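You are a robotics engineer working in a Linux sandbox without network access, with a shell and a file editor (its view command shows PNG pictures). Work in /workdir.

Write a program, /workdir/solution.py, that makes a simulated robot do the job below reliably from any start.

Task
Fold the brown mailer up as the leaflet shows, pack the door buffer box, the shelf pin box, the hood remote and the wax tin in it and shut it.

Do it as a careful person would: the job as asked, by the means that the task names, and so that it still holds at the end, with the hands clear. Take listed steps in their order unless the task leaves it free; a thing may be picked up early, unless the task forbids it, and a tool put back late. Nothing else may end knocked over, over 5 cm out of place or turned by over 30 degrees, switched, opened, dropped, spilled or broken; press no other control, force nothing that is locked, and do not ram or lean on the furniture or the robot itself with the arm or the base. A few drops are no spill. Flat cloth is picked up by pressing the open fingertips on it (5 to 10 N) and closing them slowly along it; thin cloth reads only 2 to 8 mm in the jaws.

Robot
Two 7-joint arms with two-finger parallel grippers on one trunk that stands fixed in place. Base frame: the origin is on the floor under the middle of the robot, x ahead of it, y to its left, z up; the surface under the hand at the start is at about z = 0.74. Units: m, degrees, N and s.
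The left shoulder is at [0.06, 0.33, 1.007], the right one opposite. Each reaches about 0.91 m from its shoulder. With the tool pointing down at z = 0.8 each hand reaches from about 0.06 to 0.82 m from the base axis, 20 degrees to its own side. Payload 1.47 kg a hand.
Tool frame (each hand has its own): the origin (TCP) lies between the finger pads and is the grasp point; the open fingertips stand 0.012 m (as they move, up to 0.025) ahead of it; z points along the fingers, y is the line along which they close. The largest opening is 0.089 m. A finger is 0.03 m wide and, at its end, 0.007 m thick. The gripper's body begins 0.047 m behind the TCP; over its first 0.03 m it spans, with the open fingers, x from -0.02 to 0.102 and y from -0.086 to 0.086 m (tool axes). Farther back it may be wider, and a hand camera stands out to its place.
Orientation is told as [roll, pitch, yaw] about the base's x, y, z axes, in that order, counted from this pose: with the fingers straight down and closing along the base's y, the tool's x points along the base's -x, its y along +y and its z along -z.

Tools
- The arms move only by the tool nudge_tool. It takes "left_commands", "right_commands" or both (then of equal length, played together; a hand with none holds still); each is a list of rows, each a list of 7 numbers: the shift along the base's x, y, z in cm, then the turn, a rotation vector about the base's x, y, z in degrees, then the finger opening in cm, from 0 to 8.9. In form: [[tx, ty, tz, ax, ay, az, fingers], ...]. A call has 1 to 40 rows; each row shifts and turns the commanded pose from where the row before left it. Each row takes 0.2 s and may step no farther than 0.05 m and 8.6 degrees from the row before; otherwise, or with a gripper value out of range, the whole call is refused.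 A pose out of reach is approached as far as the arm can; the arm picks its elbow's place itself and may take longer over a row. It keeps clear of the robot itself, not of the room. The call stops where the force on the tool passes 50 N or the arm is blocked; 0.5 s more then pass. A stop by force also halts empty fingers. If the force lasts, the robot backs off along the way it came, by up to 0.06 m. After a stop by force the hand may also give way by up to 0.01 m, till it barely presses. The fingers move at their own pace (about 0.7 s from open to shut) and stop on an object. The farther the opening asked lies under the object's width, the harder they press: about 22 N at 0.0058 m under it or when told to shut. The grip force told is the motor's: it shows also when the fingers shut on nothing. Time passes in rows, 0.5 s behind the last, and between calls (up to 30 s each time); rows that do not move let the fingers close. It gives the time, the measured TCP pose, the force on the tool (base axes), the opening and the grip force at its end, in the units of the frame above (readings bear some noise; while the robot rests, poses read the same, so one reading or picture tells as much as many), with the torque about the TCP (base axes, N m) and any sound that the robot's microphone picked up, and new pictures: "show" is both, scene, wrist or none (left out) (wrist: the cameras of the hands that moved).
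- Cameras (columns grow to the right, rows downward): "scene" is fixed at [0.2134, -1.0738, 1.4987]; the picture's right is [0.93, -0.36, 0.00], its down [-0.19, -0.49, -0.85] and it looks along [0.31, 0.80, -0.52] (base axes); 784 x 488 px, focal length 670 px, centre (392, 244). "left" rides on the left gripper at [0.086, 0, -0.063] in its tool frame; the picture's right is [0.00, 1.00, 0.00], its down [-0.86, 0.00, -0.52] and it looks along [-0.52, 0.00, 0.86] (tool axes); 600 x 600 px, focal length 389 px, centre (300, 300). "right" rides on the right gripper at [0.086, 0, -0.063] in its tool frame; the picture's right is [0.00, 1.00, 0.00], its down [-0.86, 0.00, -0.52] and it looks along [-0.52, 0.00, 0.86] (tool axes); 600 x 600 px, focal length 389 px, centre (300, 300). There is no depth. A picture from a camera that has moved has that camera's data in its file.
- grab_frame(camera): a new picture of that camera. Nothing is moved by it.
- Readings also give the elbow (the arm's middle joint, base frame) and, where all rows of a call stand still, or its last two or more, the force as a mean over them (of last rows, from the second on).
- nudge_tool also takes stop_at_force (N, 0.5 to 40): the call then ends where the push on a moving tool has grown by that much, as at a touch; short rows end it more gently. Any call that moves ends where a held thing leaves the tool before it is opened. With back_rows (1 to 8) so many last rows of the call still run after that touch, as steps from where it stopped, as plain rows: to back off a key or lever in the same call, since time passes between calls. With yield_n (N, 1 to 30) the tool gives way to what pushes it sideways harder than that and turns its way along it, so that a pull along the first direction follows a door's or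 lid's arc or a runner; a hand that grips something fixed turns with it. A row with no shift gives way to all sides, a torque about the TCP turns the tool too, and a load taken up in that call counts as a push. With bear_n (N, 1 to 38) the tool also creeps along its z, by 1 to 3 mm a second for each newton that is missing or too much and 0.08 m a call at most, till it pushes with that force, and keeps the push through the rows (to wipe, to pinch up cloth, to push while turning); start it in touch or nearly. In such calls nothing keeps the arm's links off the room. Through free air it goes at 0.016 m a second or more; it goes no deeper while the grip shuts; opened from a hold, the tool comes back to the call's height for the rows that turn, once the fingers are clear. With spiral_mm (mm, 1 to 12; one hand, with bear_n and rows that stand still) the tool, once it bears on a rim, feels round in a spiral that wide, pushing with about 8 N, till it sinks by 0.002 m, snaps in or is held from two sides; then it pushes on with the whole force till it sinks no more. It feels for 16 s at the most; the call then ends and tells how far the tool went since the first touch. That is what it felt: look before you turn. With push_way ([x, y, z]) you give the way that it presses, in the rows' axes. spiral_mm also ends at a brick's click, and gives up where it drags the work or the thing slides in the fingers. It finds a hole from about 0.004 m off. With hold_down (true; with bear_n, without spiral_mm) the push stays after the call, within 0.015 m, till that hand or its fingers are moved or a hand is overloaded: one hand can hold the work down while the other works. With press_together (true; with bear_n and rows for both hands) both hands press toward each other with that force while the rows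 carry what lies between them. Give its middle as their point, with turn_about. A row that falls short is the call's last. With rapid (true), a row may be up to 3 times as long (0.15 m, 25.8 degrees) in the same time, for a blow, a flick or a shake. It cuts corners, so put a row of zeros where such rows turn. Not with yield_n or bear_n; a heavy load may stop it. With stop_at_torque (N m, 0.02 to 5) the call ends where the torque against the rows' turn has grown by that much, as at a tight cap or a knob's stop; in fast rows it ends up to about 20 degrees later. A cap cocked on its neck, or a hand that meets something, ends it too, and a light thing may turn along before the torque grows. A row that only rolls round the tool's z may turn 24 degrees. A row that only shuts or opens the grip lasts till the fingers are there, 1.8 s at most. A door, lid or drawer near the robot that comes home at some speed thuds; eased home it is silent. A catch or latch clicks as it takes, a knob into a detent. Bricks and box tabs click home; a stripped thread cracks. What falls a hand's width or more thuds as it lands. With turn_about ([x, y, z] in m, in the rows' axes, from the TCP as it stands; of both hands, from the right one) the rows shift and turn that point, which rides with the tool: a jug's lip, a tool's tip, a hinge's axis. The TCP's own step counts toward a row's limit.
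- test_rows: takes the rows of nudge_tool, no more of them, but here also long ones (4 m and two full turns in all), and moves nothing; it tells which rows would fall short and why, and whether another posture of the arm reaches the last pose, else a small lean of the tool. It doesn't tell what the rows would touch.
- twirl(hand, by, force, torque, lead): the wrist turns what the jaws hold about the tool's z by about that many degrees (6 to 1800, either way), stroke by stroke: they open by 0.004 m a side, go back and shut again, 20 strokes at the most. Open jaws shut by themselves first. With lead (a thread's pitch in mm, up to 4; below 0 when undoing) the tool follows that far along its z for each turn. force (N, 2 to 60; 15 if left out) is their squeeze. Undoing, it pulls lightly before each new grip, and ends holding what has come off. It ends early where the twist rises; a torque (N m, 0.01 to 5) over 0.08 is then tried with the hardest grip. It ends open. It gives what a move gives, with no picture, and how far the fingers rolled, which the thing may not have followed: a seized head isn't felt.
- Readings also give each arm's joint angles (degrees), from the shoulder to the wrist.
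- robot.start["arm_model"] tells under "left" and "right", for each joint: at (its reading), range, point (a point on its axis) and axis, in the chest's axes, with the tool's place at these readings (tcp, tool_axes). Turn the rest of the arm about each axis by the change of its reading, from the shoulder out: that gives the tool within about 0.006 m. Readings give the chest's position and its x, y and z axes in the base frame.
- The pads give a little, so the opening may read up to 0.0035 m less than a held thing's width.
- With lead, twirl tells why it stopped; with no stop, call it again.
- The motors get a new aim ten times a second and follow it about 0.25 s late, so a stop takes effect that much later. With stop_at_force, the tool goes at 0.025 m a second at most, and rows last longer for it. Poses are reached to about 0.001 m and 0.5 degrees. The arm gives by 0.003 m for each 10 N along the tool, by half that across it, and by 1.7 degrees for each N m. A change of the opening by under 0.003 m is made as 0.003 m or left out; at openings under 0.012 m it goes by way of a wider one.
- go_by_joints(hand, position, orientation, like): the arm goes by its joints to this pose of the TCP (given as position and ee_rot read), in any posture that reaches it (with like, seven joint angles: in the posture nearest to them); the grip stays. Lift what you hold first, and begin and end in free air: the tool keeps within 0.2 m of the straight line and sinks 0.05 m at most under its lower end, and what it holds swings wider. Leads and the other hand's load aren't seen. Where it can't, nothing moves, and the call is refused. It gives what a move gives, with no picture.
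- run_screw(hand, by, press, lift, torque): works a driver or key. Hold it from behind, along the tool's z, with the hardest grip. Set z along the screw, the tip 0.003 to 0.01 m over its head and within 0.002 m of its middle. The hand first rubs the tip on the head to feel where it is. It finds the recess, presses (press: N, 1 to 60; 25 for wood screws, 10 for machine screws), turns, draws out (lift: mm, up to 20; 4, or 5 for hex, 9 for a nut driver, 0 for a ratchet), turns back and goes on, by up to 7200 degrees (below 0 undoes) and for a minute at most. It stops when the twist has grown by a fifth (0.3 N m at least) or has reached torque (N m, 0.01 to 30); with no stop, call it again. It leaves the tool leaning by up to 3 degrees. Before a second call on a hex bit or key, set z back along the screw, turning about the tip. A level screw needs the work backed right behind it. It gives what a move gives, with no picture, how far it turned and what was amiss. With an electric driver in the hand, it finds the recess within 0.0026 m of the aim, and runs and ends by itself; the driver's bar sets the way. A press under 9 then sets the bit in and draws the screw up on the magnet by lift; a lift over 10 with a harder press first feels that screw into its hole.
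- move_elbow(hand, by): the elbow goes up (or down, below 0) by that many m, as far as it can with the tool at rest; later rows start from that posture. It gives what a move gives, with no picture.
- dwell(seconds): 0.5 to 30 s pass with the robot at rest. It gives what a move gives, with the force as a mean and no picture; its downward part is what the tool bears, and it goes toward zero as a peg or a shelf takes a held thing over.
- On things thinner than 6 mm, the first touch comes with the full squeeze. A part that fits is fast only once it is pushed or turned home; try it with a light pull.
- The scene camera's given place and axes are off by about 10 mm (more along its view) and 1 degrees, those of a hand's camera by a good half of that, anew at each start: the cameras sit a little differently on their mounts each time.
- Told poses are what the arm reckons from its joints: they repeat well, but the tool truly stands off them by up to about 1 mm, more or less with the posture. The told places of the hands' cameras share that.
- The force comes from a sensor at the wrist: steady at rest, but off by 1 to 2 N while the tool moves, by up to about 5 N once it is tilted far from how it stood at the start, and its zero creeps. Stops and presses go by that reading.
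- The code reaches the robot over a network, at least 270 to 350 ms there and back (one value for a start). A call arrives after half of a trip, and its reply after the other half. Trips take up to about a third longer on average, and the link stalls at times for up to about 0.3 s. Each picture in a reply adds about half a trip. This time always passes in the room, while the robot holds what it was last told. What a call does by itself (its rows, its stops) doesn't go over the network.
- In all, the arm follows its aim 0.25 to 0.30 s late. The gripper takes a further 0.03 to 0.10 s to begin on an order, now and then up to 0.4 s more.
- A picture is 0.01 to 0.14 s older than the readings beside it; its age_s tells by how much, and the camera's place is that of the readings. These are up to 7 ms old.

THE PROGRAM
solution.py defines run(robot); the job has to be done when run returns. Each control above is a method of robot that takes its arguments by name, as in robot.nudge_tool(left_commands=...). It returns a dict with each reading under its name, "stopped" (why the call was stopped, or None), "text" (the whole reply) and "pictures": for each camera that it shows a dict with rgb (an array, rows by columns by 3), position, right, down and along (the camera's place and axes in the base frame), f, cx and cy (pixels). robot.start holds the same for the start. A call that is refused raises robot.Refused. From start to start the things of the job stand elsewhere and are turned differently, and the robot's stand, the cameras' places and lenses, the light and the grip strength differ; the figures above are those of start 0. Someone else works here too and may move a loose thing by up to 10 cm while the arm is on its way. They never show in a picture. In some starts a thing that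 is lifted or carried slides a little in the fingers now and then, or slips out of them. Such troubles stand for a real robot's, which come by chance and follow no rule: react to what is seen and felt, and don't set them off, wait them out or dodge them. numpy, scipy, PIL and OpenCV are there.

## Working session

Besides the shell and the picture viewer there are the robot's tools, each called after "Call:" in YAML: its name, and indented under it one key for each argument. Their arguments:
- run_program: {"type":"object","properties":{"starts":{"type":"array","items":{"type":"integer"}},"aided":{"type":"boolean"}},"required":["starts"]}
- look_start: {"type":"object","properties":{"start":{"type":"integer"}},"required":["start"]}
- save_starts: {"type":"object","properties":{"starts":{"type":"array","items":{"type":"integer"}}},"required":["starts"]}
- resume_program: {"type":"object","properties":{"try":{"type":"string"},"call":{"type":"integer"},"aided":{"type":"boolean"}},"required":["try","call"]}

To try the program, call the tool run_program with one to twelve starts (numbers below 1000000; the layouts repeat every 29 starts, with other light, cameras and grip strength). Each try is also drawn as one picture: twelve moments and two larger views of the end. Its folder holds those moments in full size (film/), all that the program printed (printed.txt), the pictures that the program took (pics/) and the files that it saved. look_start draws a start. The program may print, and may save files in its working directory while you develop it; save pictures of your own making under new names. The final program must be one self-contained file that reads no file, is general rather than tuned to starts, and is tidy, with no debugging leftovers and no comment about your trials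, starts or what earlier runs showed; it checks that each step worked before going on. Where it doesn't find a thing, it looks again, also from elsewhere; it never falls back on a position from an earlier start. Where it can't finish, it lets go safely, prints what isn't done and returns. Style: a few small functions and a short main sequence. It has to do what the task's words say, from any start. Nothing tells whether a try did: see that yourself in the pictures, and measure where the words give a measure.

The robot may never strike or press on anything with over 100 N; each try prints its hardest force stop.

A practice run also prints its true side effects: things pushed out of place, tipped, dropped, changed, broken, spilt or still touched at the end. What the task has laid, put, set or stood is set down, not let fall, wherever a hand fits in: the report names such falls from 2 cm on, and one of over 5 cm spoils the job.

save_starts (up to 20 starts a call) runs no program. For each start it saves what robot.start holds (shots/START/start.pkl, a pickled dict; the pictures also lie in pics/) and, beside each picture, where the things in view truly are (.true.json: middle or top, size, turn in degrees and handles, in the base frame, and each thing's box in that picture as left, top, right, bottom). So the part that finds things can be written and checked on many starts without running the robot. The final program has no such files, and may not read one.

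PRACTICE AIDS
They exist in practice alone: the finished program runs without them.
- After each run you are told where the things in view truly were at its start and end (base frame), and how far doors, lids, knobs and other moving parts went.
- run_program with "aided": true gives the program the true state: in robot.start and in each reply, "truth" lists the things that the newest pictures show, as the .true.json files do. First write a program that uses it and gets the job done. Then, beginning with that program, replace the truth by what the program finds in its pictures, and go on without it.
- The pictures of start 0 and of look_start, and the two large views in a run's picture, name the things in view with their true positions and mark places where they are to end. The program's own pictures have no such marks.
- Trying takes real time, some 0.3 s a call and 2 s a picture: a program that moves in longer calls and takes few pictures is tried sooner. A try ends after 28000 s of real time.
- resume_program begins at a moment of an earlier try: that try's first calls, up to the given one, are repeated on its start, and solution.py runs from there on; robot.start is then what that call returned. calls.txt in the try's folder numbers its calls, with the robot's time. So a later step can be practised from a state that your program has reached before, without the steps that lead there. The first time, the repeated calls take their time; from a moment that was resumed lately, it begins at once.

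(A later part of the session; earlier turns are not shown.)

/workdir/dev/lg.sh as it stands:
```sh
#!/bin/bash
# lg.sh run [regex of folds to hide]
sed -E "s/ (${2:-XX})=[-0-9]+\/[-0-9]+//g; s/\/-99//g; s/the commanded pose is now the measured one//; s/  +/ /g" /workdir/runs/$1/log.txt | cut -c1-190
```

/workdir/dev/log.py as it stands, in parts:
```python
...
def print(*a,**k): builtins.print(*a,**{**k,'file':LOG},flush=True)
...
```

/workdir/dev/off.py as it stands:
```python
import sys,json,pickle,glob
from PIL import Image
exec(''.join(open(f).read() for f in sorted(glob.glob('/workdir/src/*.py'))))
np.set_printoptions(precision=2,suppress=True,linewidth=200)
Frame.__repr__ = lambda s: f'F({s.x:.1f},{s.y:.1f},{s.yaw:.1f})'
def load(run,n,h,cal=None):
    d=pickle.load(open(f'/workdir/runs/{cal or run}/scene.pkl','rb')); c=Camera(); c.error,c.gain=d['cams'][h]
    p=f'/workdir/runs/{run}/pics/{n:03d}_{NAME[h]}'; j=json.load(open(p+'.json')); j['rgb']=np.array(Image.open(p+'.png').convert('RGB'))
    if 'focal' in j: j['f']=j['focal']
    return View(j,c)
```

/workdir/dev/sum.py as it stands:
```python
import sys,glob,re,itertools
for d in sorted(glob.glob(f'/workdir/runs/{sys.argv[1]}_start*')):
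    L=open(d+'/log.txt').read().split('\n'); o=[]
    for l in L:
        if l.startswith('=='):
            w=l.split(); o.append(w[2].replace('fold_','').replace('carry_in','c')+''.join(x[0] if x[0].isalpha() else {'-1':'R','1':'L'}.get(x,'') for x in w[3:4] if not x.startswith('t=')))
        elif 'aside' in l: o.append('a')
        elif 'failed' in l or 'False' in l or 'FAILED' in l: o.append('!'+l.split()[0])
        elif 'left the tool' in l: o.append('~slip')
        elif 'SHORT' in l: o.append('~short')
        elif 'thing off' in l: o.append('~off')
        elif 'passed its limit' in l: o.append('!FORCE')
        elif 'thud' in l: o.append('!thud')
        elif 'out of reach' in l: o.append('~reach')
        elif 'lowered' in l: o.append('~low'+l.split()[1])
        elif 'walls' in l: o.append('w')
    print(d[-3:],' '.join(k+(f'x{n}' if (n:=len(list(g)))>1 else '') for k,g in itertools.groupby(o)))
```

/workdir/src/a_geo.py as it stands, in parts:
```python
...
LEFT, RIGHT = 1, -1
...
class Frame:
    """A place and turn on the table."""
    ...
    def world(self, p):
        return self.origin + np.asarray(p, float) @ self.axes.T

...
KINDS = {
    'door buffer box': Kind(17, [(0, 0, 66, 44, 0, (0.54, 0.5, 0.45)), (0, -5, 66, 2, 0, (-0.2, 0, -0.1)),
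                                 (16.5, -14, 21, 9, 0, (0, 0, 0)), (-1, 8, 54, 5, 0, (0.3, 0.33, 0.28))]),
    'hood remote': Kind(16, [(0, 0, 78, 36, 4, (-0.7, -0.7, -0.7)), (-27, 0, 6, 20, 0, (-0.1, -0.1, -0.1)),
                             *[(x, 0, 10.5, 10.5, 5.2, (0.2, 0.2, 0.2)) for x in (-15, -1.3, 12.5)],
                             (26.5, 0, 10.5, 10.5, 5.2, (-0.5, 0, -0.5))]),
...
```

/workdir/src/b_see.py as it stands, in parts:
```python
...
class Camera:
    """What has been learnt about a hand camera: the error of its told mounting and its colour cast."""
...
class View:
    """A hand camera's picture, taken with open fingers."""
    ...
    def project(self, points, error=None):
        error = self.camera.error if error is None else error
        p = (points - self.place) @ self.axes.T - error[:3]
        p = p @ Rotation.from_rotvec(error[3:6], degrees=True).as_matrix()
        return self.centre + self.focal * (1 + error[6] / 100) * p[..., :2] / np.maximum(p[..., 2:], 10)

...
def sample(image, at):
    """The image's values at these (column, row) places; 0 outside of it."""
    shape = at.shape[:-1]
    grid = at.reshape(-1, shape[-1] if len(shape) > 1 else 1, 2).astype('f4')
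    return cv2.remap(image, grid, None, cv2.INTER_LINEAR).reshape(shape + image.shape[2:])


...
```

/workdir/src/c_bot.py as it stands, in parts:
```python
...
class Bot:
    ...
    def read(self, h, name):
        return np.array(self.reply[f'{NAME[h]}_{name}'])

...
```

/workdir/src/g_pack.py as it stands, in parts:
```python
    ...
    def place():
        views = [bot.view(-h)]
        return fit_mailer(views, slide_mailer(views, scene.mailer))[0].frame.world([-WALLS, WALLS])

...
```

```bash
cd /workdir; python3 dev/sum.py 108; for s in 716 717; do echo "--- $s"; dev/lg.sh 108_start$s 'f|b|feL|feR|beL|beR|oL|oR|toL|toR|iL|iR' | awk '/stand_lid_up|carry_in/{p=1} p'; done
```

```text
694 drag ax2 drag front lift_back back earsR earsL sideR wx6 sideL ~shortx2 ch ~off cd ~off cs ~low-5.0 cw ~off put_righth ~off put_righth shut_lid wingx2 crease_tuck lead_lid_down press_lid
695 drag ax3 drag a front lift_backx2 back earsR earsL sideR wx6 sideL ~shortx2 ch cd cs ~low-5.5 cw shut_lid wingx2 crease_tuck lead_lid_down press_lid
696 drag a ~slip a front lift_back back earsR earsL sideR wx5 sideL !iron sideL ch ~low2.5 ~off put_righth cd ~low4.4 cs ~low-4.6 cw shut_lid wingx2 crease_tuck lead_lid_down press_lid
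697 drag ax2 drag front lift_back back earsR earsL sideR wx5 sideL ~shortx2 ch ~off cd ~off cs ~low-5.7 ~off cw shut_lid wingx2 crease_tuck lead_lid_down press_lid
698 drag ax2 dragx2 front lift_back !pry lift_back back earsR earsL sideR wx6 sideL ~shortx2 stand_lid_up ch cd ~slip cd cs ~low-5.1 cw ~slip cw ~low3.1 ~off shut_lid wingx2 crease_tuck lead_lid_down press_lid
716 ~off drag ax2 drag front lift_back back earsR earsL sideR wx6 ~short sideL ~shortx2 ch ~off cd cs ~low-4.4 ~off cw ~off shut_lid wingx2 crease_tuck put_righthx2 lead_lid_down press_lid
717 drag ax2 dragx2 front lift_back back earsR earsL sideR wx6 sideL ch ~off cd ~low4.0 cs ~low-5.4 cw shut_lid wingx2 crease_tuck lead_lid_down press_lid
721 drag ax3 ~slip a dragx4 front lift_back back earsR earsL sideR wx5 ~shortx2 sideL ~shortx2 ch ~slip ch cd ~off cs ~low-6.0 cw ~off shut_lid wingx3 crease_tuck lead_lid_down press_lid
--- 716
== 289 carry_in hood remote t=734
#313 F(492.5,29.3,1.2) 0.97 err[ 1.5 0.3 -0.3] l=1/0
 look_in 313 []
 thing off hood remote F(485.5,91.3,186.0) [1.5 0.3 5. ] 1
 in box hood remote 3 [-5.7 62.1] (array([-7.2, 61.8, 11. ]), 91.0, 0)
== 313 carry_in door buffer box t=795
#337 F(492.3,30.1,1.1) 0.97 err[ 0.3 1.1 -0.3] l=1/0
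 look_in 337 h[-5.7 63.1] y1 e[1.3 2.1 1. ] []
 in box door buffer box 3 [ -5.1 -54.9] (array([ -5.4, -55. , 11. ]), -179.0, 0)
== 337 carry_in shelf pin box t=857
 lowered -4.4
#361 F(493.2,29.9,1.2) 0.98 err[0.2 0.9 0. ] l=1/0
 thing off hood remote F(487.2,92.9,178.0) [ 2.2 1.9 -4. ] 1
 look_in 361 d[ -4.1 -53.9] y-1 e[ 1.3 0.9 -1. ] h[-4.7 63.1] y-3 e[ 2.2 1.9 -4. ] []
 in box shelf pin box 3 [34.1 4.3] (array([32.8, 3.4, 12. ]), 91.0, 0)
== 361 carry_in wax tin t=927
#382 F(493.4,30.0,1.2) 0.98 err[0.4 1. 0. ] l=1/0
 thing off hood remote F(487.3,95.0,184.0) [2.3 1. 4. ] 1
 look_in 382 d[ -3.2 -59. ] y1 e[ 2.4 1. -1. ] h[-4.7 65.1] y3 e[2.3 1. 4. ] s[34.1 4.3] y-1 e[ 1.4 1. -1. ] []
 in box wax tin 3 [-19.9 6.4] (array([-22.3, 4.5, 12. ]), -124.0, 0)
== 382 shut_lid t=983
== 382 fold_wing t=983
 hold 388 d=0.4 s=0.99/0.99 [-27.9 106.1 63. ]
#399 F(492.2,29.0,0.1) 0.98 err[ 0.2 1. -0.2] l=1/0 wiR=89/87
== 399 fold_wing t=1047
 hold 405 d=0.6 s=0.97/0.95 [ -27.8 -106.1 63.5]
#417 F(492.0,29.2,0.6) 0.94 err[1. 1.2 0.1] l=1/0 wiL=89/85 wiR=91/87
== 417 crease_tuck t=1101
 hold 423 d=0.3 s=0.96/0.94 [ -29.4 -105.4 63.4]
#435 F(492.5,29.4,0.8) 0.97 err[ 0.5 0.4 -0.1] l=3/3 t=43/45 wiL=82/85 wiR=87/87
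#441 F(492.5,29.9,0.8) 0.97 err[ 0.5 0.9 -0.1] l=3/3 t=43/45 wiL=79/85 wiR=83/87
 look_in 441 d[ -3.2 -58. ] y1 e[2.2 0.9 0. ] h[-5.6 66.1] y-3 e[ 2. 2.9 -2. ] s[34.1 4.3] y-1 e[1.6 1.6 0. ] w[-19.9 6.4] y-0 e[ 2.6 2. -0. ] ['hood remote']
== 441 put_right hood remote t=1169
 hold 447 d=1.2 s=0.97/0.97 [ -29.2 -105.9 63.5]
#464 F(493.1,30.3,1.0) 0.96 err[ 1.1 1.3 -0.2] l=1/0 t=44/46 wiL=77/85 wiR=82/87
 not seen hood remote [0.485, 0.093, 0.751]
 look_in 464 d[ -3.2 -58. ] y1 e[2.9 1.3 0. ] h[-5.6 66.1] y-3 e[ 1.3 3.3 -0.8] s[34.1 4.3] y-1 e[ 1.1 1.1 -1. ] w[-19.9 5.4] y-0 e[ 2.1 1.4 -0. ] ['hood remote']
 in box hood remote 3 [-4.9 65.1] (array([-7. , 62.9, 11. ]), 89.0, 0)
== 464 put_right hood remote t=1234
 hold 470 d=0.5 s=0.97/0.97 [ -28.6 -104.9 63.7]
#488 F(493.2,30.5,1.1) 0.96 err[ 1.2 1.5 -0.1] l=1/0 t=43/45 wiL=77/85 wiR=82/87
 not seen hood remote [0.486, 0.092, 0.751]
 look_in 488 d[ -3.2 -58. ] y1 e[ 2.2 1.5 -1. ] h[-4.9 65.1] y-5 e[ 1.1 3.5 -2.9] s[34.1 4.3] y-1 e[ 1.2 1.5 -1. ] w[-19.9 5.4] y-0 e[ 2.3 1.6 -0. ] ['hood remote']
 in box hood remote 3 [-3.8 64.1] (array([-6.1, 61.6, 11. ]), 89.0, 0)
== 488 lead_lid_down t=1307
 hold 494 d=0.6 s=0.97/0.97 [ -29.5 -105.2 63.7]
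#506 F(493.2,30.2,1.1) 0.99 err[ 1.2 1.2 -0. ] l=84 t=84 wiL=77/89 wiR=82/89
== 506 press_lid t=1363
 508 pressed |l [-40. 0.2 61.9] F[-0.4 1.2 5. ] w0
#513 F(493.1,30.1,1.1) 0.98 err[ 1.1 1.1 -0.1] l=83 t=84 wiL=77/89 wiR=82/89
--- 717
== 300 carry_in hood remote t=727
#324 F(487.8,-6.2,-2.1) 0.97 err[-0.2 0.8 -0. ] l=2/1
 look_in 324 []
 thing off hood remote F(484.8,58.8,178.0) [0.8 3.8 0. ] 1
 in box hood remote 3 [-5.4 64.8] (array([-6., 61., 11.]), 88.0, 0)
== 324 carry_in door buffer box t=783
 lowered 4.0
#348 F(487.7,-6.1,-2.1) 0.97 err[-0.3 0.9 -0.4] l=2/1
 look_in 348 h[-5.3 63.8] y0 e[0.7 2.9 0. ] []
 in box door buffer box 3 [ -5. -54.2] (array([ -4.6, -55.1, 11. ]), 178.0, 0)
== 348 carry_in shelf pin box t=849
 lowered -5.4
#372 F(489.2,-6.3,-2.1) 0.98 err[ 0.2 0.7 -0. ] l=2/1
 not seen hood remote [0.485, 0.055, 0.751]
 look_in 372 d[ -5. -54.2] y0 e[0.2 0.7 0. ] h[-5.3 63.8] y0 e[1.2 2.7 0.1] []
 in box shelf pin box 3 [30.8 5.1] (array([31.7, 3.4, 12. ]), 88.0, 0)
== 372 carry_in wax tin t=917
#393 F(489.4,-6.1,-2.1) 0.97 err[ 0.4 0.9 -0.1] l=2/1
 not seen hood remote [0.485, 0.057, 0.751]
 look_in 393 d[ -4.9 -57.2] y0 e[ 0.4 0.9 -1. ] h[-5.3 63.8] y0 e[1.5 0.9 1. ] s[30.8 5.1] y0 e[-0.6 1.8 0. ] []
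 in box wax tin 3 [-21.2 6.2] (array([-20.6, 4.4, 12. ]), 35.0, 0)
== 393 shut_lid t=978
== 393 fold_wing t=978
 hold 399 d=0.5 s=0.99/0.99 [-29.7 105.5 62.6]
#410 F(488.5,-6.8,-3.4) 0.98 err[-0.5 1.2 -0.2] l=2/1 wiR=87/86
== 410 fold_wing t=1038
 hold 416 d=0.3 s=0.94/0.92 [ -28.6 -105.1 64. ]
#427 F(488.0,-6.4,-2.6) 0.95 err[-0. 1.6 -0.2] l=3/1 wiL=81/86 wiR=87/86
== 427 crease_tuck t=1093
 hold 433 d=0.4 s=0.94/0.93 [ -28.5 -107. 63.4]
#444 F(487.8,-6.7,-2.5) 0.97 err[-0.2 1.3 -0.1] l=3/2 t=46/49 wiL=78/86 wiR=84/86
#450 F(487.8,-6.8,-2.5) 0.98 err[-0.2 1.2 -0.1] l=2/2 t=46/49 wiL=75/86 wiR=82/86
 look_in 450 d[ -4.9 -57.2] y0 e[0.5 0.3 0. ] h[-6.4 65.8] y-2 e[ 0.2 3.2 -1. ] s[30.8 5.1] y-2 e[-0.2 2. -1. ] w[-21.2 6.2] y0 e[-0.2 2.3 -0. ] []
== 450 lead_lid_down t=1163
 hold 456 d=0.5 s=0.95/0.96 [ -28.1 -105.6 63.7]
#468 F(487.9,-6.7,-2.3) 0.99 err[-0.1 1.3 0. ] l=84 t=85 wiL=75/89 wiR=82/89
== 468 press_lid t=1213
 470 pressed |l [-39.9 0.2 61.5] F[-0.4 1.9 4.8] w0
#475 F(487.8,-6.7,-2.3) 0.99 err[-0.2 1.3 0. ] l=84 t=85 wiL=75/89 wiR=82/89
```

```bash
cd /workdir && grep -h "  hold " runs/108_*/log.txt | awk '{print $3,$4,$5,$6,$7,$8}' | column -c 200 ; grep -h "pressed" runs/108_*/log.txt; grep -h "not seen\|thing off" runs/108_*/log.txt
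```

```text
  502 pressed |l [-41.    0.   61.6] F[-1.4  1.   3.3] w0
  511 pressed |l [-39.2  -0.3  62.7] F[-0.1  0.5  3.8] w0
  503 pressed |l [-40.3  -0.9  61.6] F[1.2 0.2 2.9] w0
  459 pressed |l [-38.1  -0.2  62.3] F[-0.8  1.5  5.7] w0
  535 pressed |l [-40.   -0.2  62.3] F[ 0.2 -0.5  1.7] w0
  508 pressed |l [-40.    0.2  61.9] F[-0.4  1.2  5. ] w0
  470 pressed |l [-39.9   0.2  61.5] F[-0.4  1.9  4.8] w0
  572 pressed |l [-40.1  -0.3  61.9] F[0.1 0.  1.6] w0
  thing off hood remote F(486.1,-0.8,184.0) [1.1 0.2 6. ] 1
  thing off hood remote F(486.1,-1.1,184.0) [ 1.1 -0.1  6. ] 1
  not seen hood remote [0.485, -0.001, 0.751]
  thing off hood remote F(485.2,4.8,172.0) [-0.8  1.8 -6. ] 1
  not seen hood remote [0.491, 0.001, 0.751]
  thing off hood remote F(491.1,2.7,184.0) [0.1 1.7 6. ] 1
  not seen hood remote [0.491, 0.0, 0.751]
  not seen hood remote [0.49, -0.001, 0.751]
  not seen hood remote [0.493, 0.024, 0.751]
  thing off hood remote F(481.2,4.2,2.0) [0.2 5.2 1. ] 1
  not seen hood remote [0.478, -0.006, 0.751]
  thing off hood remote F(484.0,36.7,4.0) [-0.  -0.3  4. ] 1
  thing off hood remote F(483.8,36.7,4.0) [-0.2 -0.3  4. ] 1
  thing off hood remote F(483.3,36.7,4.0) [-1.7 -0.3  4. ] 1
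  not seen door buffer box [0.567, -0.354, 0.748]
  not seen hood remote [0.488, 0.055, 0.751]
  thing off hood remote F(488.5,54.1,182.0) [ 0.5 -0.9  4. ] 1
  thing off wax tin F(579.0,269.0,0.0) [4. 2. 0.] 6
  thing off hood remote F(485.5,91.3,186.0) [1.5 0.3 5. ] 1
  thing off hood remote F(487.2,92.9,178.0) [ 2.2  1.9 -4. ] 1
  thing off hood remote F(487.3,95.0,184.0) [2.3 1.  4. ] 1
  not seen hood remote [0.485, 0.093, 0.751]
  not seen hood remote [0.486, 0.092, 0.751]
  thing off hood remote F(484.8,58.8,178.0) [0.8 3.8 0. ] 1
  not seen hood remote [0.485, 0.055, 0.751]
  not seen hood remote [0.485, 0.057, 0.751]
  thing off hood remote F(484.3,111.8,182.0) [ 0.3 -0.2  4. ] 1
  not seen hood remote [0.484, 0.112, 0.751]
  thing off hood remote F(484.3,110.8,182.0) [ 0.3 -1.2  5. ] 1bash: column: command not found
```

```bash
cd /workdir && ls runs/108_start716/ runs/108_start716/pics | head -40; cat dev/t2.py | head -60; grep -h "  hold " runs/108_*/log.txt | awk '{print $3,$4}' | tr '\n' ' '
```

```text
runs/108_start716/:
calls.txt
film
film.png
log.txt
pics
printed.txt
scene.pkl
solution.py
trace.txt
truths.pkl

runs/108_start716/pics:
000_left.json
000_left.png
000_right.json
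000_right.png
000_scene.json
000_scene.png
007_left.json
007_left.png
008_right.json
008_right.png
011_left.json
011_left.png
012_right.json
012_right.png
014_left.json
014_left.png
015_right.json
015_right.png
019_right.json
019_right.png
021_right.json
021_right.png
033_right.json
033_right.png
035_right.json
035_right.png
039_left.json
exec(open('/workdir/dev/off.py').read())
run='099_start717'
cams={h:Camera() for h in BOTH}
def raw(n,h):
    p=f'/workdir/runs/{run}/pics/{n:03d}_{NAME[h]}'; j=json.load(open(p+'.json')); j['rgb']=np.array(Image.open(p+'.png').convert('RGB'))
    v=View(j,cams[h]); v.rgb=j['rgb']; return v
views=[raw(n+(h<0),h) for n in (7,11,14) for h in BOTH]
m,seen=fit_mailer(views,search_mailer(views,{}),calibrate=True,reaches=(24,16,10,6,4,3,3)); print(m.frame,seen,[c.error for c in cams.values()])
bare=bare_table(views); edge=near_edge(bare); print(edge)
pickle.dump(dict(cams={h:(c.error,c.gain) for h,c in cams.items()},edge=(edge.x,edge.yaw),table=np.packbits(bare)),open(f'/workdir/runs/{run}/scene.pkl','wb'))
box={'front':90,'back':90,'lid':1,**{(n,s):89 for n in ('front ear','back ear','outer','top','inner') for s in BOTH}}
def lookframe(vs):
    return (vs[0].place+vs[1].place)/2
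def check(mailer,views,*choices):
    mailer = Mailer(mailer.frame, {**mailer.folds, **{k: v for each in choices for k, v in each[0].items()}})
    for _ in range(3):
        for each in choices: mailer = choose_folds(views, mailer, each)
        loose = [name for name, angle in mailer.folds.items() if angle]
        mailer, seen = fit_mailer(views, slide_mailer(views, mailer), loose)
    return mailer,seen
vs=[raw(464,LEFT),raw(465,RIGHT)]; c=lookframe(vs)
m=Mailer(Frame(c[0]-12,c[1],edge.yaw),box)
ims=[]
for n,ch in ((464,[]),(483,[any_angle(('wing',-1),86,130)]),(501,[any_angle(('wing',1),86,130)]),(518,[any_angle(('wing',1),86,130)]),(535,[any_angle('tuck',56)]),(556,[any_angle('lid', 90), [{'tuck': 90}, {'tuck': 60}]])):
    vs=[raw(n,LEFT),raw(n+1,RIGHT)]
    m,seen=check(m,vs,*ch); print(n,lookframe(vs)[:2],m.frame,round(seen,2),{k:round(v) for k,v in m.folds.items() if v})
    for v in vs:
        im=cv2.resize(np.uint8(np.clip(v.rgb*1.5,0,255)),None,fx=2,fy=2); cs,_=cv2.findContours(cv2.resize(v.shape_of(m),None,fx=2,fy=2),cv2.RETR_LIST,cv2.CHAIN_APPROX_NONE); cv2.drawContours(im,cs,-1,(0,255,0),1)
        ims.append(im[520:1200,400:820])
Image.fromarray(np.vstack([np.hstack(ims[:4]),np.hstack(ims[4:8])])).save('/tmp/m.png')
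d=0.2 s=0.94/0.94 d=1.1 s=0.93/0.93 d=0.4 s=1.00/0.99 d=0.4 s=0.90/0.91 d=0.3 s=0.92/0.94 d=0.8 s=0.93/0.94 d=0.2 s=1.00/0.98 d=1.0 s=0.96/0.94 d=0.4 s=0.97/0.95 d=0.3 s=0.96/0.97 d=0.1 s=0.96/0.96 d=0.1 s=0.96/0.96 d=0.7 s=0.97/0.96 d=0.4 s=0.98/0.96 d=0.4 s=0.95/0.92 d=0.3 s=0.99/0.98 d=0.5 s=0.94/0.93 d=0.6 s=0.94/0.93 d=0.8 s=0.93/0.88 d=1.2 s=0.99/0.96 d=0.2 s=0.98/0.98 d=0.4 s=0.99/0.97 d=0.6 s=0.99/0.97 d=0.2 s=0.99/0.98 d=0.4 s=0.99/0.99 d=0.6 s=0.97/0.95 d=0.3 s=0.96/0.94 d=1.2 s=0.97/0.97 d=0.5 s=0.97/0.97 d=0.6 s=0.97/0.97 d=0.5 s=0.99/0.99 d=0.3 s=0.94/0.92 d=0.4 s=0.94/0.93 d=0.5 s=0.95/0.96 d=0.3 s=1.00/0.99 d=0.5 s=0.99/0.98 d=0.4 s=1.00/0.98 d=0.4 s=0.99/0.98 d=0.1 s=0.99/0.98 
```

```bash
cd /workdir && sed -n 1,200p src/b_see.py
```

```text
# ---------------------------------------------------------------- seeing

FINGERS_IN_VIEW = np.array([[(0, 430), (90, 372), (165, 372), (165, 475), (95, 600), (0, 600)],
                            [(600, 430), (510, 372), (435, 372), (435, 475), (505, 600), (600, 600)]])
BODY_IN_VIEW = 552  # from this row on


class Camera:
    """What has been learnt about a hand camera: the error of its told mounting and its colour cast."""

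    def __init__(self):
        self.error = np.zeros(7)
        self.gain = None


class View:
    """A hand camera's picture, taken with open fingers."""

    def __init__(self, picture, camera):
        self.camera = camera
        self.place = np.array(picture['position']) * 1000
        self.axes = np.array([picture['right'], picture['down'], picture['along']], float)
        self.focal, self.centre = picture['f'], vec(picture['cx'], picture['cy']) - 0.5
        self.clear = np.ones(picture['rgb'].shape[:2], np.uint8)
        cv2.fillPoly(self.clear, FINGERS_IN_VIEW, 0)
        self.clear[BODY_IN_VIEW:] = 0
        rgb = cv2.GaussianBlur(picture['rgb'].astype('f4'), (0, 0), 0.8)
        if camera.gain is None:
            camera.gain = self.grey_balance(rgb)
        rgb = rgb * camera.gain + 13
        self.brown = (rgb[..., 0] - rgb[..., 2]) / rgb.sum(2)
        self.card = np.float32(self.clear * np.where(self.brown > CARD_TINT, 1, -1))
        self.colours = np.log(rgb / np.median(rgb[self.clear > 0]))
        self.trust = np.minimum(cv2.distanceTransform(np.pad(self.clear, 1), cv2.DIST_L2, 3)[1:-1, 1:-1], 30) ** 2

    def grey_balance(self, rgb):
        """Channel gains that make the table grey."""
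        grid = np.mgrid[480:800:8, -450:450:8].reshape(2, -1).T
        at = self.project(BASE.world(np.c_[grid, 0 * grid[:, 0]]))
        colours = sample(rgb, at[sample(self.clear, at) > 0]) + 1
        colours = colours[colours.sum(1) > 0.5 * np.median(colours.sum(1))]
        warmth = (colours[:, 0] - colours[:, 2]) / colours.sum(1)
        grey = np.median(colours[warmth < np.percentile(warmth, 10) + 0.06], 0)
        return (grey.mean() / grey).astype('f4')

    def project(self, points, error=None):
        error = self.camera.error if error is None else error
        p = (points - self.place) @ self.axes.T - error[:3]
        p = p @ Rotation.from_rotvec(error[3:6], degrees=True).as_matrix()
        return self.centre + self.focal * (1 + error[6] / 100) * p[..., :2] / np.maximum(p[..., 2:], 10)

    def shape_of(self, thing):
        """The mask of the thing as it would look from here."""
        mask = np.zeros_like(self.clear)
        for slab, axes, origin in thing.parts():
            faces = np.rint(self.project(slab.corners @ axes.T + origin) * 16).astype('i4')
            sides = np.stack([faces[0], faces[1], np.roll(faces[1], 1, 0), np.roll(faces[0], 1, 0)], 1)
            for polygon in (*faces, *sides):
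                cv2.fillPoly(mask, [polygon], 1, shift=4)
        return mask

    def from_above(self, image, chart, z):
        """The image redrawn on the chart, for what lies at this height."""
        return sample(image, self.project(chart.points + UP * z))

    def weight(self, chart, z):
        """How well each cell of the chart is seen."""
        return self.from_above(self.trust, chart, z) * (300 / np.linalg.norm(chart.points - self.place, axis=2)) ** 4


def sample(image, at):
    """The image's values at these (column, row) places; 0 outside of it."""
    shape = at.shape[:-1]
    grid = at.reshape(-1, shape[-1] if len(shape) > 1 else 1, 2).astype('f4')
    return cv2.remap(image, grid, None, cv2.INTER_LINEAR).reshape(shape + image.shape[2:])


class Chart:
    """A raster on the table with x along its columns and y along its rows."""

    def __init__(self, low, high, step):
        self.low, self.step = vec(*low), step
        y, x = np.mgrid[low[1]:high[1]:step, low[0]:high[0]:step]
        self.points = BASE.world(np.dstack([x, y, 0 * x]))

    def cells(self, points):
        return (np.asarray(points)[..., :2] - self.low) / self.step

    def footprint(self, thing):
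        mask = np.zeros(self.points.shape[:2], np.uint8)
        for slab, axes, origin in thing.parts():
            cv2.fillPoly(mask, [np.rint(self.cells(slab.corners[0] @ axes.T + origin)).astype('i4')], 1)
        return mask


def around(frame, radius, step):
    return Chart((frame.x - radius, frame.y - radius), (frame.x + radius + 1, frame.y + radius + 1), step)


DESK = Chart((200, -760), (1040, 760), 3)
CARD_TINT = 0.115
SHADED_TABLE = vec(-0.2, -0.2, -0.2)
SHADED_CARD = vec(-0.4, -0.65, -0.95)
HUES = np.float32([(0.3, 0.3, 0.3), (1, 0, -1), (-0.7, 1.4, -0.7)]).T


def rim_points(thing):
    """The points on the thing's rims, and the normals of the two surfaces that meet at each."""
    return [np.vstack(each) for each in zip(*[
        (slab.points @ axes.T + origin, slab.outward @ axes.T, slab.faces @ axes.T)
        for slab, axes, origin in thing.parts()])]


def find_rim(view, thing, reach):
    """Where the picture shows the thing's outline, within `reach` pixels of where it is expected:
    the rim points' numbers, their normals, the places found along those, and the share found."""
    points, outward, faces = rim_points(thing)
    at, sight = view.project(points), view.place - points
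    along = view.project(points + np.cross(faces, outward)) - at
    normal = along[:, ::-1] * (1, -1) / (np.linalg.norm(along, axis=1)[:, None] + 1e-9)
    mask = view.shape_of(thing)
    covered = lambda d: sample(mask, at + d * normal) > 0
    normal[covered(2.5)] *= -1
    keep = np.sum(outward * sight, 1) * np.sum(faces * sight, 1) < 0
    keep &= ~covered(2) & ~covered(4) & ~covered(0.6 * reach) & covered(-3)
    for d in (-reach - 3, 0, reach + 3):
        keep &= sample(view.clear, at + d * normal) > 0
    index = np.flatnonzero(keep)
    if not len(index):
        return index, normal[index], np.zeros(0), 0
    offsets = np.arange(-reach - 2.5, reach + 2.6, 0.5)
    line = sample(view.brown, at[index, None] + offsets[:, None] * normal[index, None])
    step = (line[:, :-10] + line[:, 2:-8] + line[:, 4:-6] - line[:, 6:-4] - line[:, 8:-2] - line[:, 10:]) / 3
    a, b, c = step[:, :-2], step[:, 1:-1], step[:, 2:]
    peaks = b * (b >= a) * (b >= c) * (b > 0.045) * np.exp(-0.5 * (offsets[6:-6] / reach) ** 2)
    places = offsets[6:-6] + 0.25 * (a - c) / np.minimum(a - 2 * b + c, -1e-9)
    found, good = places[np.arange(len(index)), peaks.argmax(1)], peaks.max(1) > 0
    index = index[good]
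    return index, normal[index], np.sum(at[index] * normal[index], 1) + found[good], len(good)


def fit(views, make, start, spread, reaches=(20, 12, 7, 4, 3), calibrate=False):
    """Adjust the numbers from which `make` builds a thing till its outline matches the pictures,
    and with `calibrate` the cameras' errors too. Gives the numbers and the share of the outline seen."""
    cameras = list(dict.fromkeys(view.camera for view in views)) if calibrate else []
    count = len(start)
    x = np.concatenate([start] + [camera.error for camera in cameras])
    prior = np.concatenate([start] + [np.zeros(7)] * len(cameras))
    spread = np.concatenate([spread] + [(5, 5, 5, 0.6, 0.6, 0.6, 1)] * len(cameras))

    def misses(x, rims):
        errors = {camera: x[count + 7 * i:][:7] for i, camera in enumerate(cameras)}
        points = rim_points(make(x[:count]))[0]
        return np.concatenate([np.sum(view.project(points[index], errors.get(view.camera)) * normal, 1) - found
                               for view, (index, normal, found, _) in zip(views, rims)])

    for reach in reaches:
        rims = [find_rim(view, make(x[:count]), reach) for view in views]
        miss = misses(x, rims)
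        slope = np.array([(misses(x + 0.01 * d, rims) - miss) / 0.01 for d in np.eye(len(x))]).T
        change = np.zeros(len(x))
        for scale in (reach / 2, reach / 3, reach / 4, reach / 4):
            weighted = slope.T / (1 + ((miss + slope @ change) / scale) ** 2) ** 2 / 9
            change = -np.linalg.solve(weighted @ slope + np.diag(spread ** -2.0),
                                      weighted @ miss + (x - prior) / spread ** 2)
        x = x + change
        for i, camera in enumerate(cameras):
            camera.error = x[count + 7 * i:][:7]
    return x[:count], np.sum(abs(misses(x, rims)) < 2) / max(sum(rim[3] for rim in rims), 1)


def search_mailer(views, folds):
    """The mailer's rough place anywhere on the table, from the card that lies flat."""
    votes = sum(view.from_above(view.card, DESK, 3) for view in views).clip(-1, 1)
    stamp = around(BASE, 321, DESK.step)
    votes = np.pad(votes, len(stamp.points) // 2)
    best = -np.inf, None
    for yaw in range(-180, 180, 4):
        inside = stamp.footprint(Mailer(Frame(0, 0, yaw), folds)).astype('f4')
        score = cv2.matchTemplate(votes, 2 * inside - cv2.dilate(inside, np.ones((15, 15))), cv2.TM_CCORR)
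        if score.max() > best[0]:
            best = score.max(), Frame(*DESK.points[np.unravel_index(score.argmax(), score.shape)][:2], yaw)
    return Mailer(best[1], folds)


def overlap(views, mailer):
    """How many more of the pixels that the mailer would cover are card than are not."""
    return sum(np.sum(view.card[view.shape_of(mailer) > 0]) for view in views)


def slide_mailer(views, mailer):
    """The mailer shifted and turned, step by step, for as long as it covers more card."""
    score = overlap(views, mailer)
    for size in (32, 16, 8, 4):
        better = True
        while better:
            better = False
            for x, y, yaw in np.vstack([np.eye(3), -np.eye(3)]) * (size, size, size / 3):
```

```bash
cd /workdir && cat dev/off.py; cat > dev/li.py <<'EOF'
# list the look_in pictures
import glob,json,os,sys
import numpy as np
out=[]
for d in sorted(glob.glob(f'/workdir/runs/{sys.argv[1]}_start*')):
    for l in open(d+'/log.txt'):
        if 'look_in' in l:
            n=int(l.split()[1])
            c=[p for k in range(n-9,n) for p in glob.glob(f'{d}/pics/{k:03d}_*.json')]
            c=[p for p in c if json.load(open(p))['along'][0]>0.3]
            if c: out.append(c[0][:-5]+'.png')
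print(' '.join(out))
EOF
python3 dev/li.py 108 | tr ' ' '\n' | head -50
```

```text
import sys,json,pickle,glob
from PIL import Image
exec(''.join(open(f).read() for f in sorted(glob.glob('/workdir/src/*.py'))))
np.set_printoptions(precision=2,suppress=True,linewidth=200)
Frame.__repr__ = lambda s: f'F({s.x:.1f},{s.y:.1f},{s.yaw:.1f})'
def load(run,n,h,cal=None):
    d=pickle.load(open(f'/workdir/runs/{cal or run}/scene.pkl','rb')); c=Camera(); c.error,c.gain=d['cams'][h]
    p=f'/workdir/runs/{run}/pics/{n:03d}_{NAME[h]}'; j=json.load(open(p+'.json')); j['rgb']=np.array(Image.open(p+'.png').convert('RGB'))
    if 'focal' in j: j['f']=j['focal']
    return View(j,c)
/workdir/runs/108_start694/pics/350_right.png
/workdir/runs/108_start694/pics/375_right.png
/workdir/runs/108_start694/pics/400_left.png
/workdir/runs/108_start694/pics/422_left.png
/workdir/runs/108_start695/pics/407_right.png
/workdir/runs/108_start695/pics/432_right.png
/workdir/runs/108_start696/pics/377_right.png
/workdir/runs/108_start696/pics/401_left.png
/workdir/runs/108_start697/pics/334_right.png
/workdir/runs/108_start697/pics/353_right.png
/workdir/runs/108_start697/pics/378_right.png
/workdir/runs/108_start698/pics/507_left.png
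/workdir/runs/108_start716/pics/355_right.png
/workdir/runs/108_start716/pics/381_right.png
/workdir/runs/108_start717/pics/367_right.png
/workdir/runs/108_start717/pics/392_right.png
/workdir/runs/108_start721/pics/439_right.png
```

```bash
cd /workdir && cat > dev/li.py <<'EOF'
# list the look_in pictures
import glob,json,os,sys
import numpy as np
def looks(run):
    out=[]
    for d in sorted(glob.glob(f'/workdir/runs/{run}_start*')):
        for l in open(d+'/log.txt'):
            if 'look_in' in l:
                n=int(l.split()[1])
                c=[p for k in range(n-12,n) for p in glob.glob(f'{d}/pics/{k:03d}_*.json')]
                c=[p for p in c if abs(json.load(open(p))['right'][1])>0.98 and json.load(open(p))['position'][2]>1.0]
                if c: out.append(c[-1][:-5]+'.png')
    return out
if __name__=='__main__': print(' '.join(looks(sys.argv[1])))
EOF
python3 dev/li.py 108 | tr ' ' '\n' | wc -l; ls runs/108_start716/pics | tail -50 | tr '\n' ' '; cat runs/108_start716/pics/381_right.json; grep -n "grab" runs/108_start716/calls.txt | tail -30
```

```text
23
470_left.json 470_left.png 471_right.json 471_right.png 472_left.json 472_left.png 477_left.json 477_left.png 489_left.json 489_left.png 490_right.json 490_right.png 492_left.json 492_left.png 495_left.json 495_left.png 496_right.json 496_right.png 497_left.json 497_left.png 502_left.json 502_left.png 516_left.json 516_left.png 519_left.json 519_left.png 520_right.json 520_right.png 521_left.json 521_left.png 526_left.json 526_left.png 541_left.json 541_left.png 544_left.json 544_left.png 545_right.json 545_right.png 546_left.json 546_left.png 551_left.json 551_left.png 563_left.json 563_left.png 564_right.json 564_right.png 570_left.json 570_left.png 571_right.json 571_right.png {"position":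 [0.4002, 0.0288, 1.0706], "right": [-0.0127, 0.9999, 0.0007], "down": [0.8568, 0.0105, 0.5156], "along": [0.5155, 0.0071, -0.8569], "f": 389.2, "cx": 300.0, "cy": 300.0, "age_s": 0.051}388:388 1003.5 s grab_frame
398:398 1047.0 s grab_frame
399:399 1047.5 s grab_frame
400:400 1049.0 s grab_frame
405:405 1059.3 s grab_frame
416:416 1101.3 s grab_frame
417:417 1101.8 s grab_frame
418:418 1103.3 s grab_frame
423:423 1113.1 s grab_frame
434:434 1148.5 s grab_frame
435:435 1149.0 s grab_frame
437:437 1158.3 s grab_frame
440:440 1169.2 s grab_frame
441:441 1169.8 s grab_frame
442:442 1179.9 s grab_frame
447:447 1190.5 s grab_frame
460:460 1223.6 s grab_frame
463:463 1234.3 s grab_frame
464:464 1234.9 s grab_frame
465:465 1251.3 s grab_frame
470:470 1261.1 s grab_frame
484:484 1296.7 s grab_frame
487:487 1307.5 s grab_frame
488:488 1308.0 s grab_frame
489:489 1322.1 s grab_frame
494:494 1331.7 s grab_frame
505:505 1363.1 s grab_frame
506:506 1363.6 s grab_frame
512:512 1380.7 s grab_frame
513:513 1381.2 s grab_frame
```

```bash
cd /workdir && cat > dev/li.py <<'EOF'
# the look_in pictures of a run, with the truths
import glob,json,os,sys,pickle
import numpy as np
def pics(d):
    g=[int(l.split()[0]) for l in open(d+'/calls.txt') if 'grab_frame' in l]
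    p=sorted(x for x in glob.glob(d+'/pics/*.png') if '/000_' not in x)
    assert len(g)==len(p),(len(g),len(p))
    return dict(zip(g,p))
def looks(run):
    out=[]
    for d in sorted(glob.glob(f'/workdir/runs/{run}_start*')):
        P=pics(d)
        for l in open(d+'/log.txt'):
            if 'look_in' in l:
                n=int(l.split()[1]); k=[k for k in P if k<=n][-3]; out.append((d,k,n,P[k]))
    return out
if __name__=='__main__': print(' '.join(x[3] for x in looks(sys.argv[1])))
EOF
python3 dev/li.py 108 | tr ' ' '\n' > /tmp/l.txt; wc -l /tmp/l.txt; cat dev/crop.py; python3 dev/crop.py /tmp/m.png 4 $(grep -E "716|694|696" /tmp/l.txt | awk 'NR%5==1||NR%5==0||NR%5==4' | head -12 | sed 's/$/:300:330:300/')
```

```text
45 /tmp/l.txt
import sys
from PIL import Image, ImageDraw
out,n=sys.argv[1],int(sys.argv[2]); fs=sys.argv[3:]; S=370
M=Image.new('RGB',(S*n,S*((len(fs)+n-1)//n)))
for i,f in enumerate(fs):
    f,*b=f.split(':'); b=tuple(map(int,b)) if b else (150,240,300)
    im=Image.open(f).convert('RGB').crop((b[0],b[1],b[0]+b[2],b[1]+b[2])).resize((S,S),Image.LANCZOS).point(lambda x:min(255,int(x*1.35)))
    ImageDraw.Draw(im).text((3,3),f.split('/')[-3][-3:]+' '+f.split('/')[-1][:-4],fill=(255,255,0)); M.paste(im,((i%n)*S,(i//n)*S))
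M.save(out)
```

```bash
cd /workdir && python3 dev/crop.py /tmp/m.png 4 $(grep -E "716|694|696|717" /tmp/l.txt | awk 'NR%2==0' | head -12 | sed 's/$/:150:260:300/')
```

```text
(no output)
```

View /tmp/m.png

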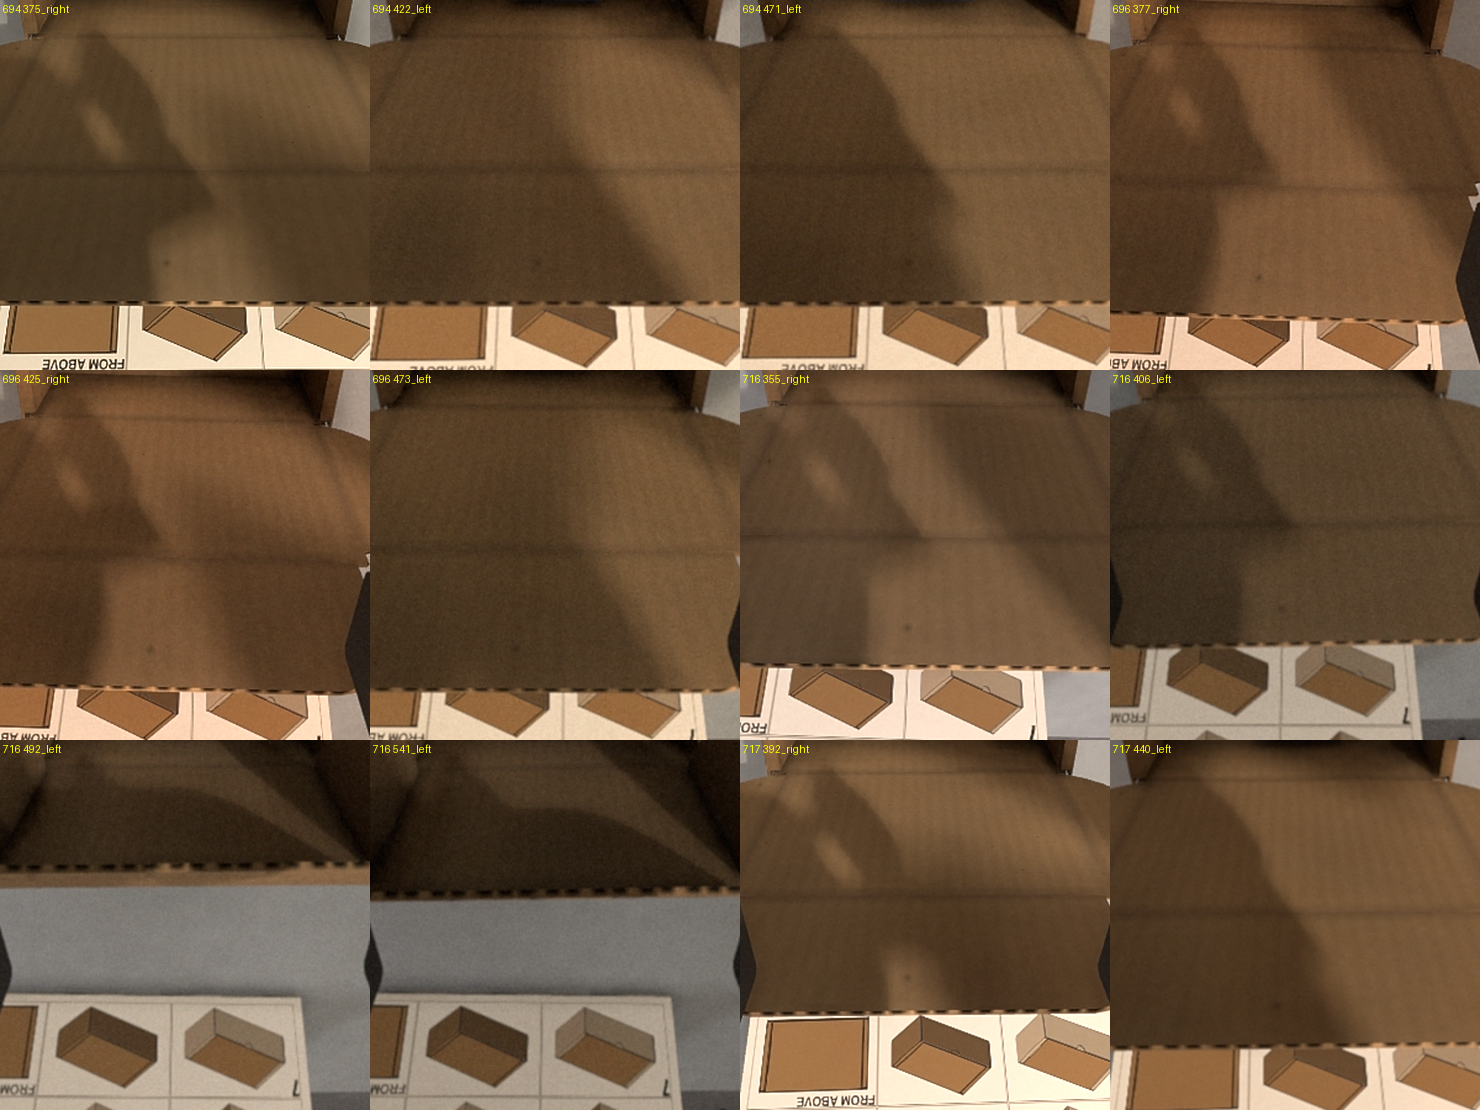

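```bash
cd /workdir && python3 dev/crop.py /tmp/m.png 4 $(grep -E "716|694|696|717" /tmp/l.txt | awk 'NR%2==0' | head -12 | sed 's/$/:150:20:300/')
```

```text
(no output)
```

View /tmp/m.png

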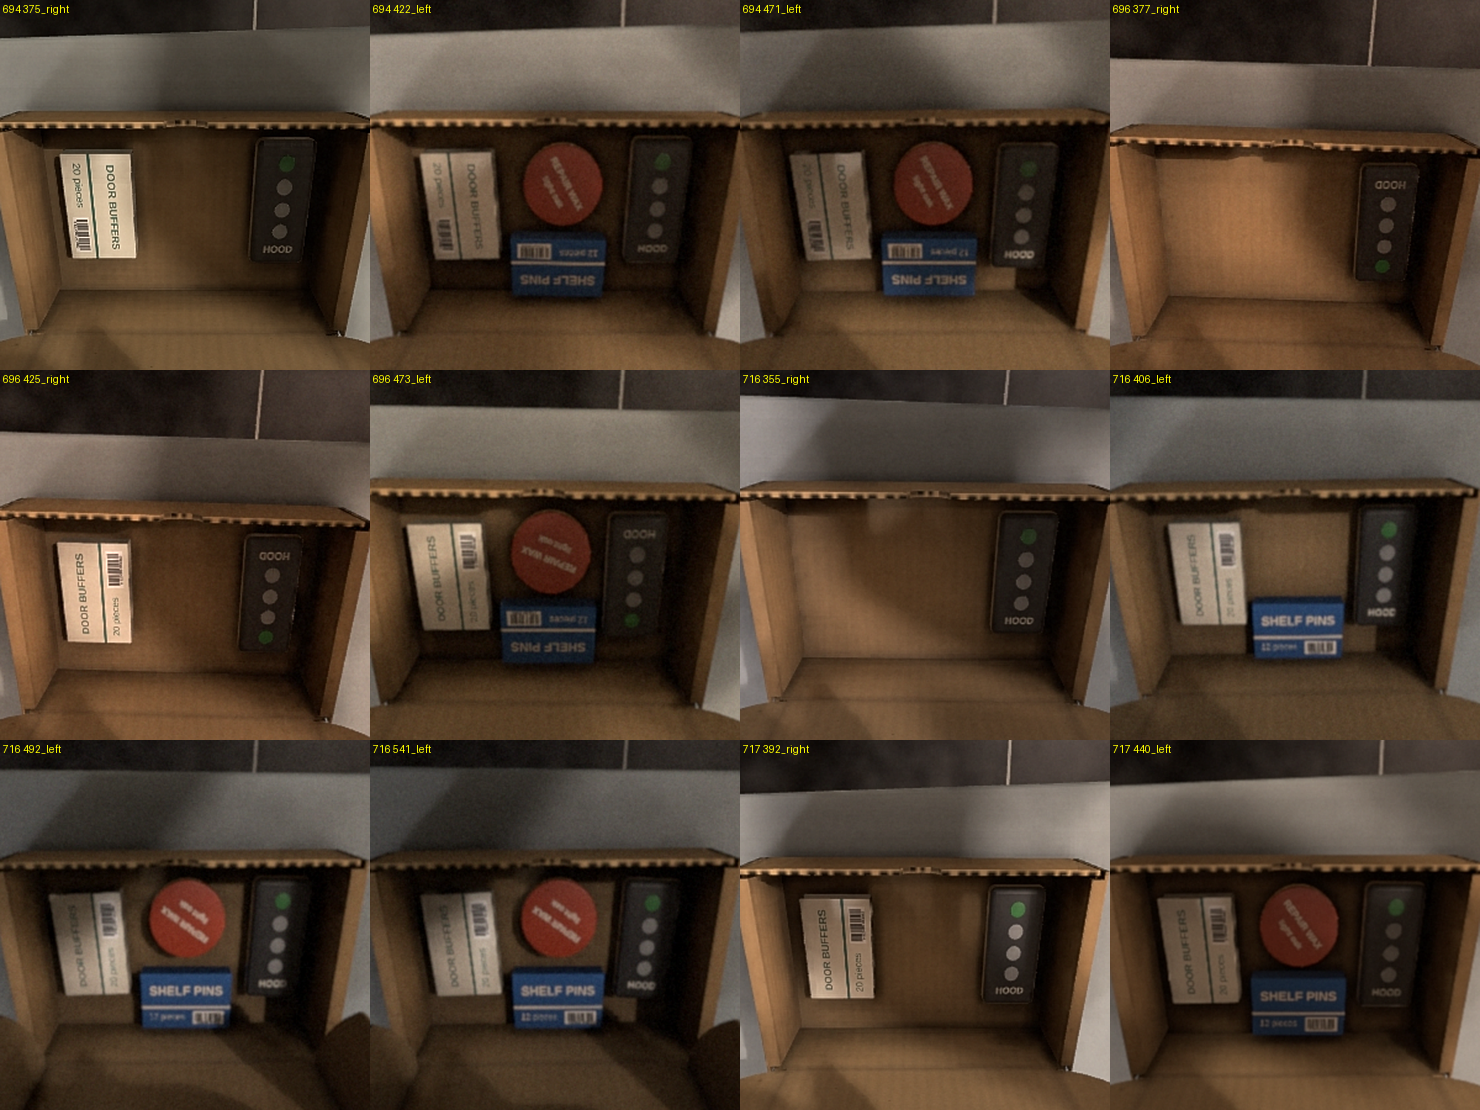

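```bash
cd /workdir && cat > dev/t4.py <<'EOF'
exec(open('/workdir/dev/off.py').read())
sys.path.insert(0,'/workdir/dev'); from li import looks
def cases(run):
    for d,k,n,p in looks(run):
        cal=pickle.load(open(d+'/scene.pkl','rb')); h=LEFT if 'left' in p else RIGHT; c=Camera(); c.error,c.gain=cal['cams'][h]
        j=json.load(open(p[:-4]+'.json')); j['rgb']=np.array(Image.open(p).convert('RGB')); v=View(j,c); v.rgb=j['rgb']
        T=pickle.load(open(d+'/truths.pkl','rb')); tr={t['name']:t for t in T[k][1]} if k in T else {}
        m=[t for kk in sorted(T) if kk<=n for t in T[kk][1] if t['name']=='brown mailer']
        things={}
        for name in KINDS:
            t=tr.get(name)
            if t and t['centre'][2]>0.7495+0.0005*(name in('shelf pin box','wax tin')) and abs(t['centre'][1]*1000-v.place[1])<100:
                things[name]=Frame(t['centre'][0]*1000,t['centre'][1]*1000,t['yaw']+90*(name in('hood remote','shelf pin box')))
        yield d[-3:],k,v,things
if __name__=='__main__':
    ims=[]; 
    for s,k,v,things in cases('108'):
        if 'hood remote' in things:
            f=things['hood remote']; g=np.mgrid[-30:30:0.5,-52:52:0.5]; P=f.world(np.dstack([g[1],g[0],0*g[0]+19]))
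            im=sample(v.colours,v.project(P)); 
            gr=im[55:65,:,1]-im[55:65,:,0]
            if gr[:,:104].max()>gr[:,104:].max(): im=im[::-1,::-1]
            ims.append(im)
    pickle.dump(ims,open('/tmp/ims.pkl','wb'))
    show=lambda x:np.uint8(np.clip(np.exp(x)*120,0,255))
    ims=ims[:39]+[np.mean(ims,0)]
    ims+=[0*ims[0]]*(-len(ims)%7)
    Image.fromarray(np.vstack([np.hstack([show(x) for x in ims[i:i+7]]) for i in range(0,len(ims),7)])).save('/tmp/m.png'); print(len(ims))
EOF
python3 dev/t4.py
```

```text
42
```

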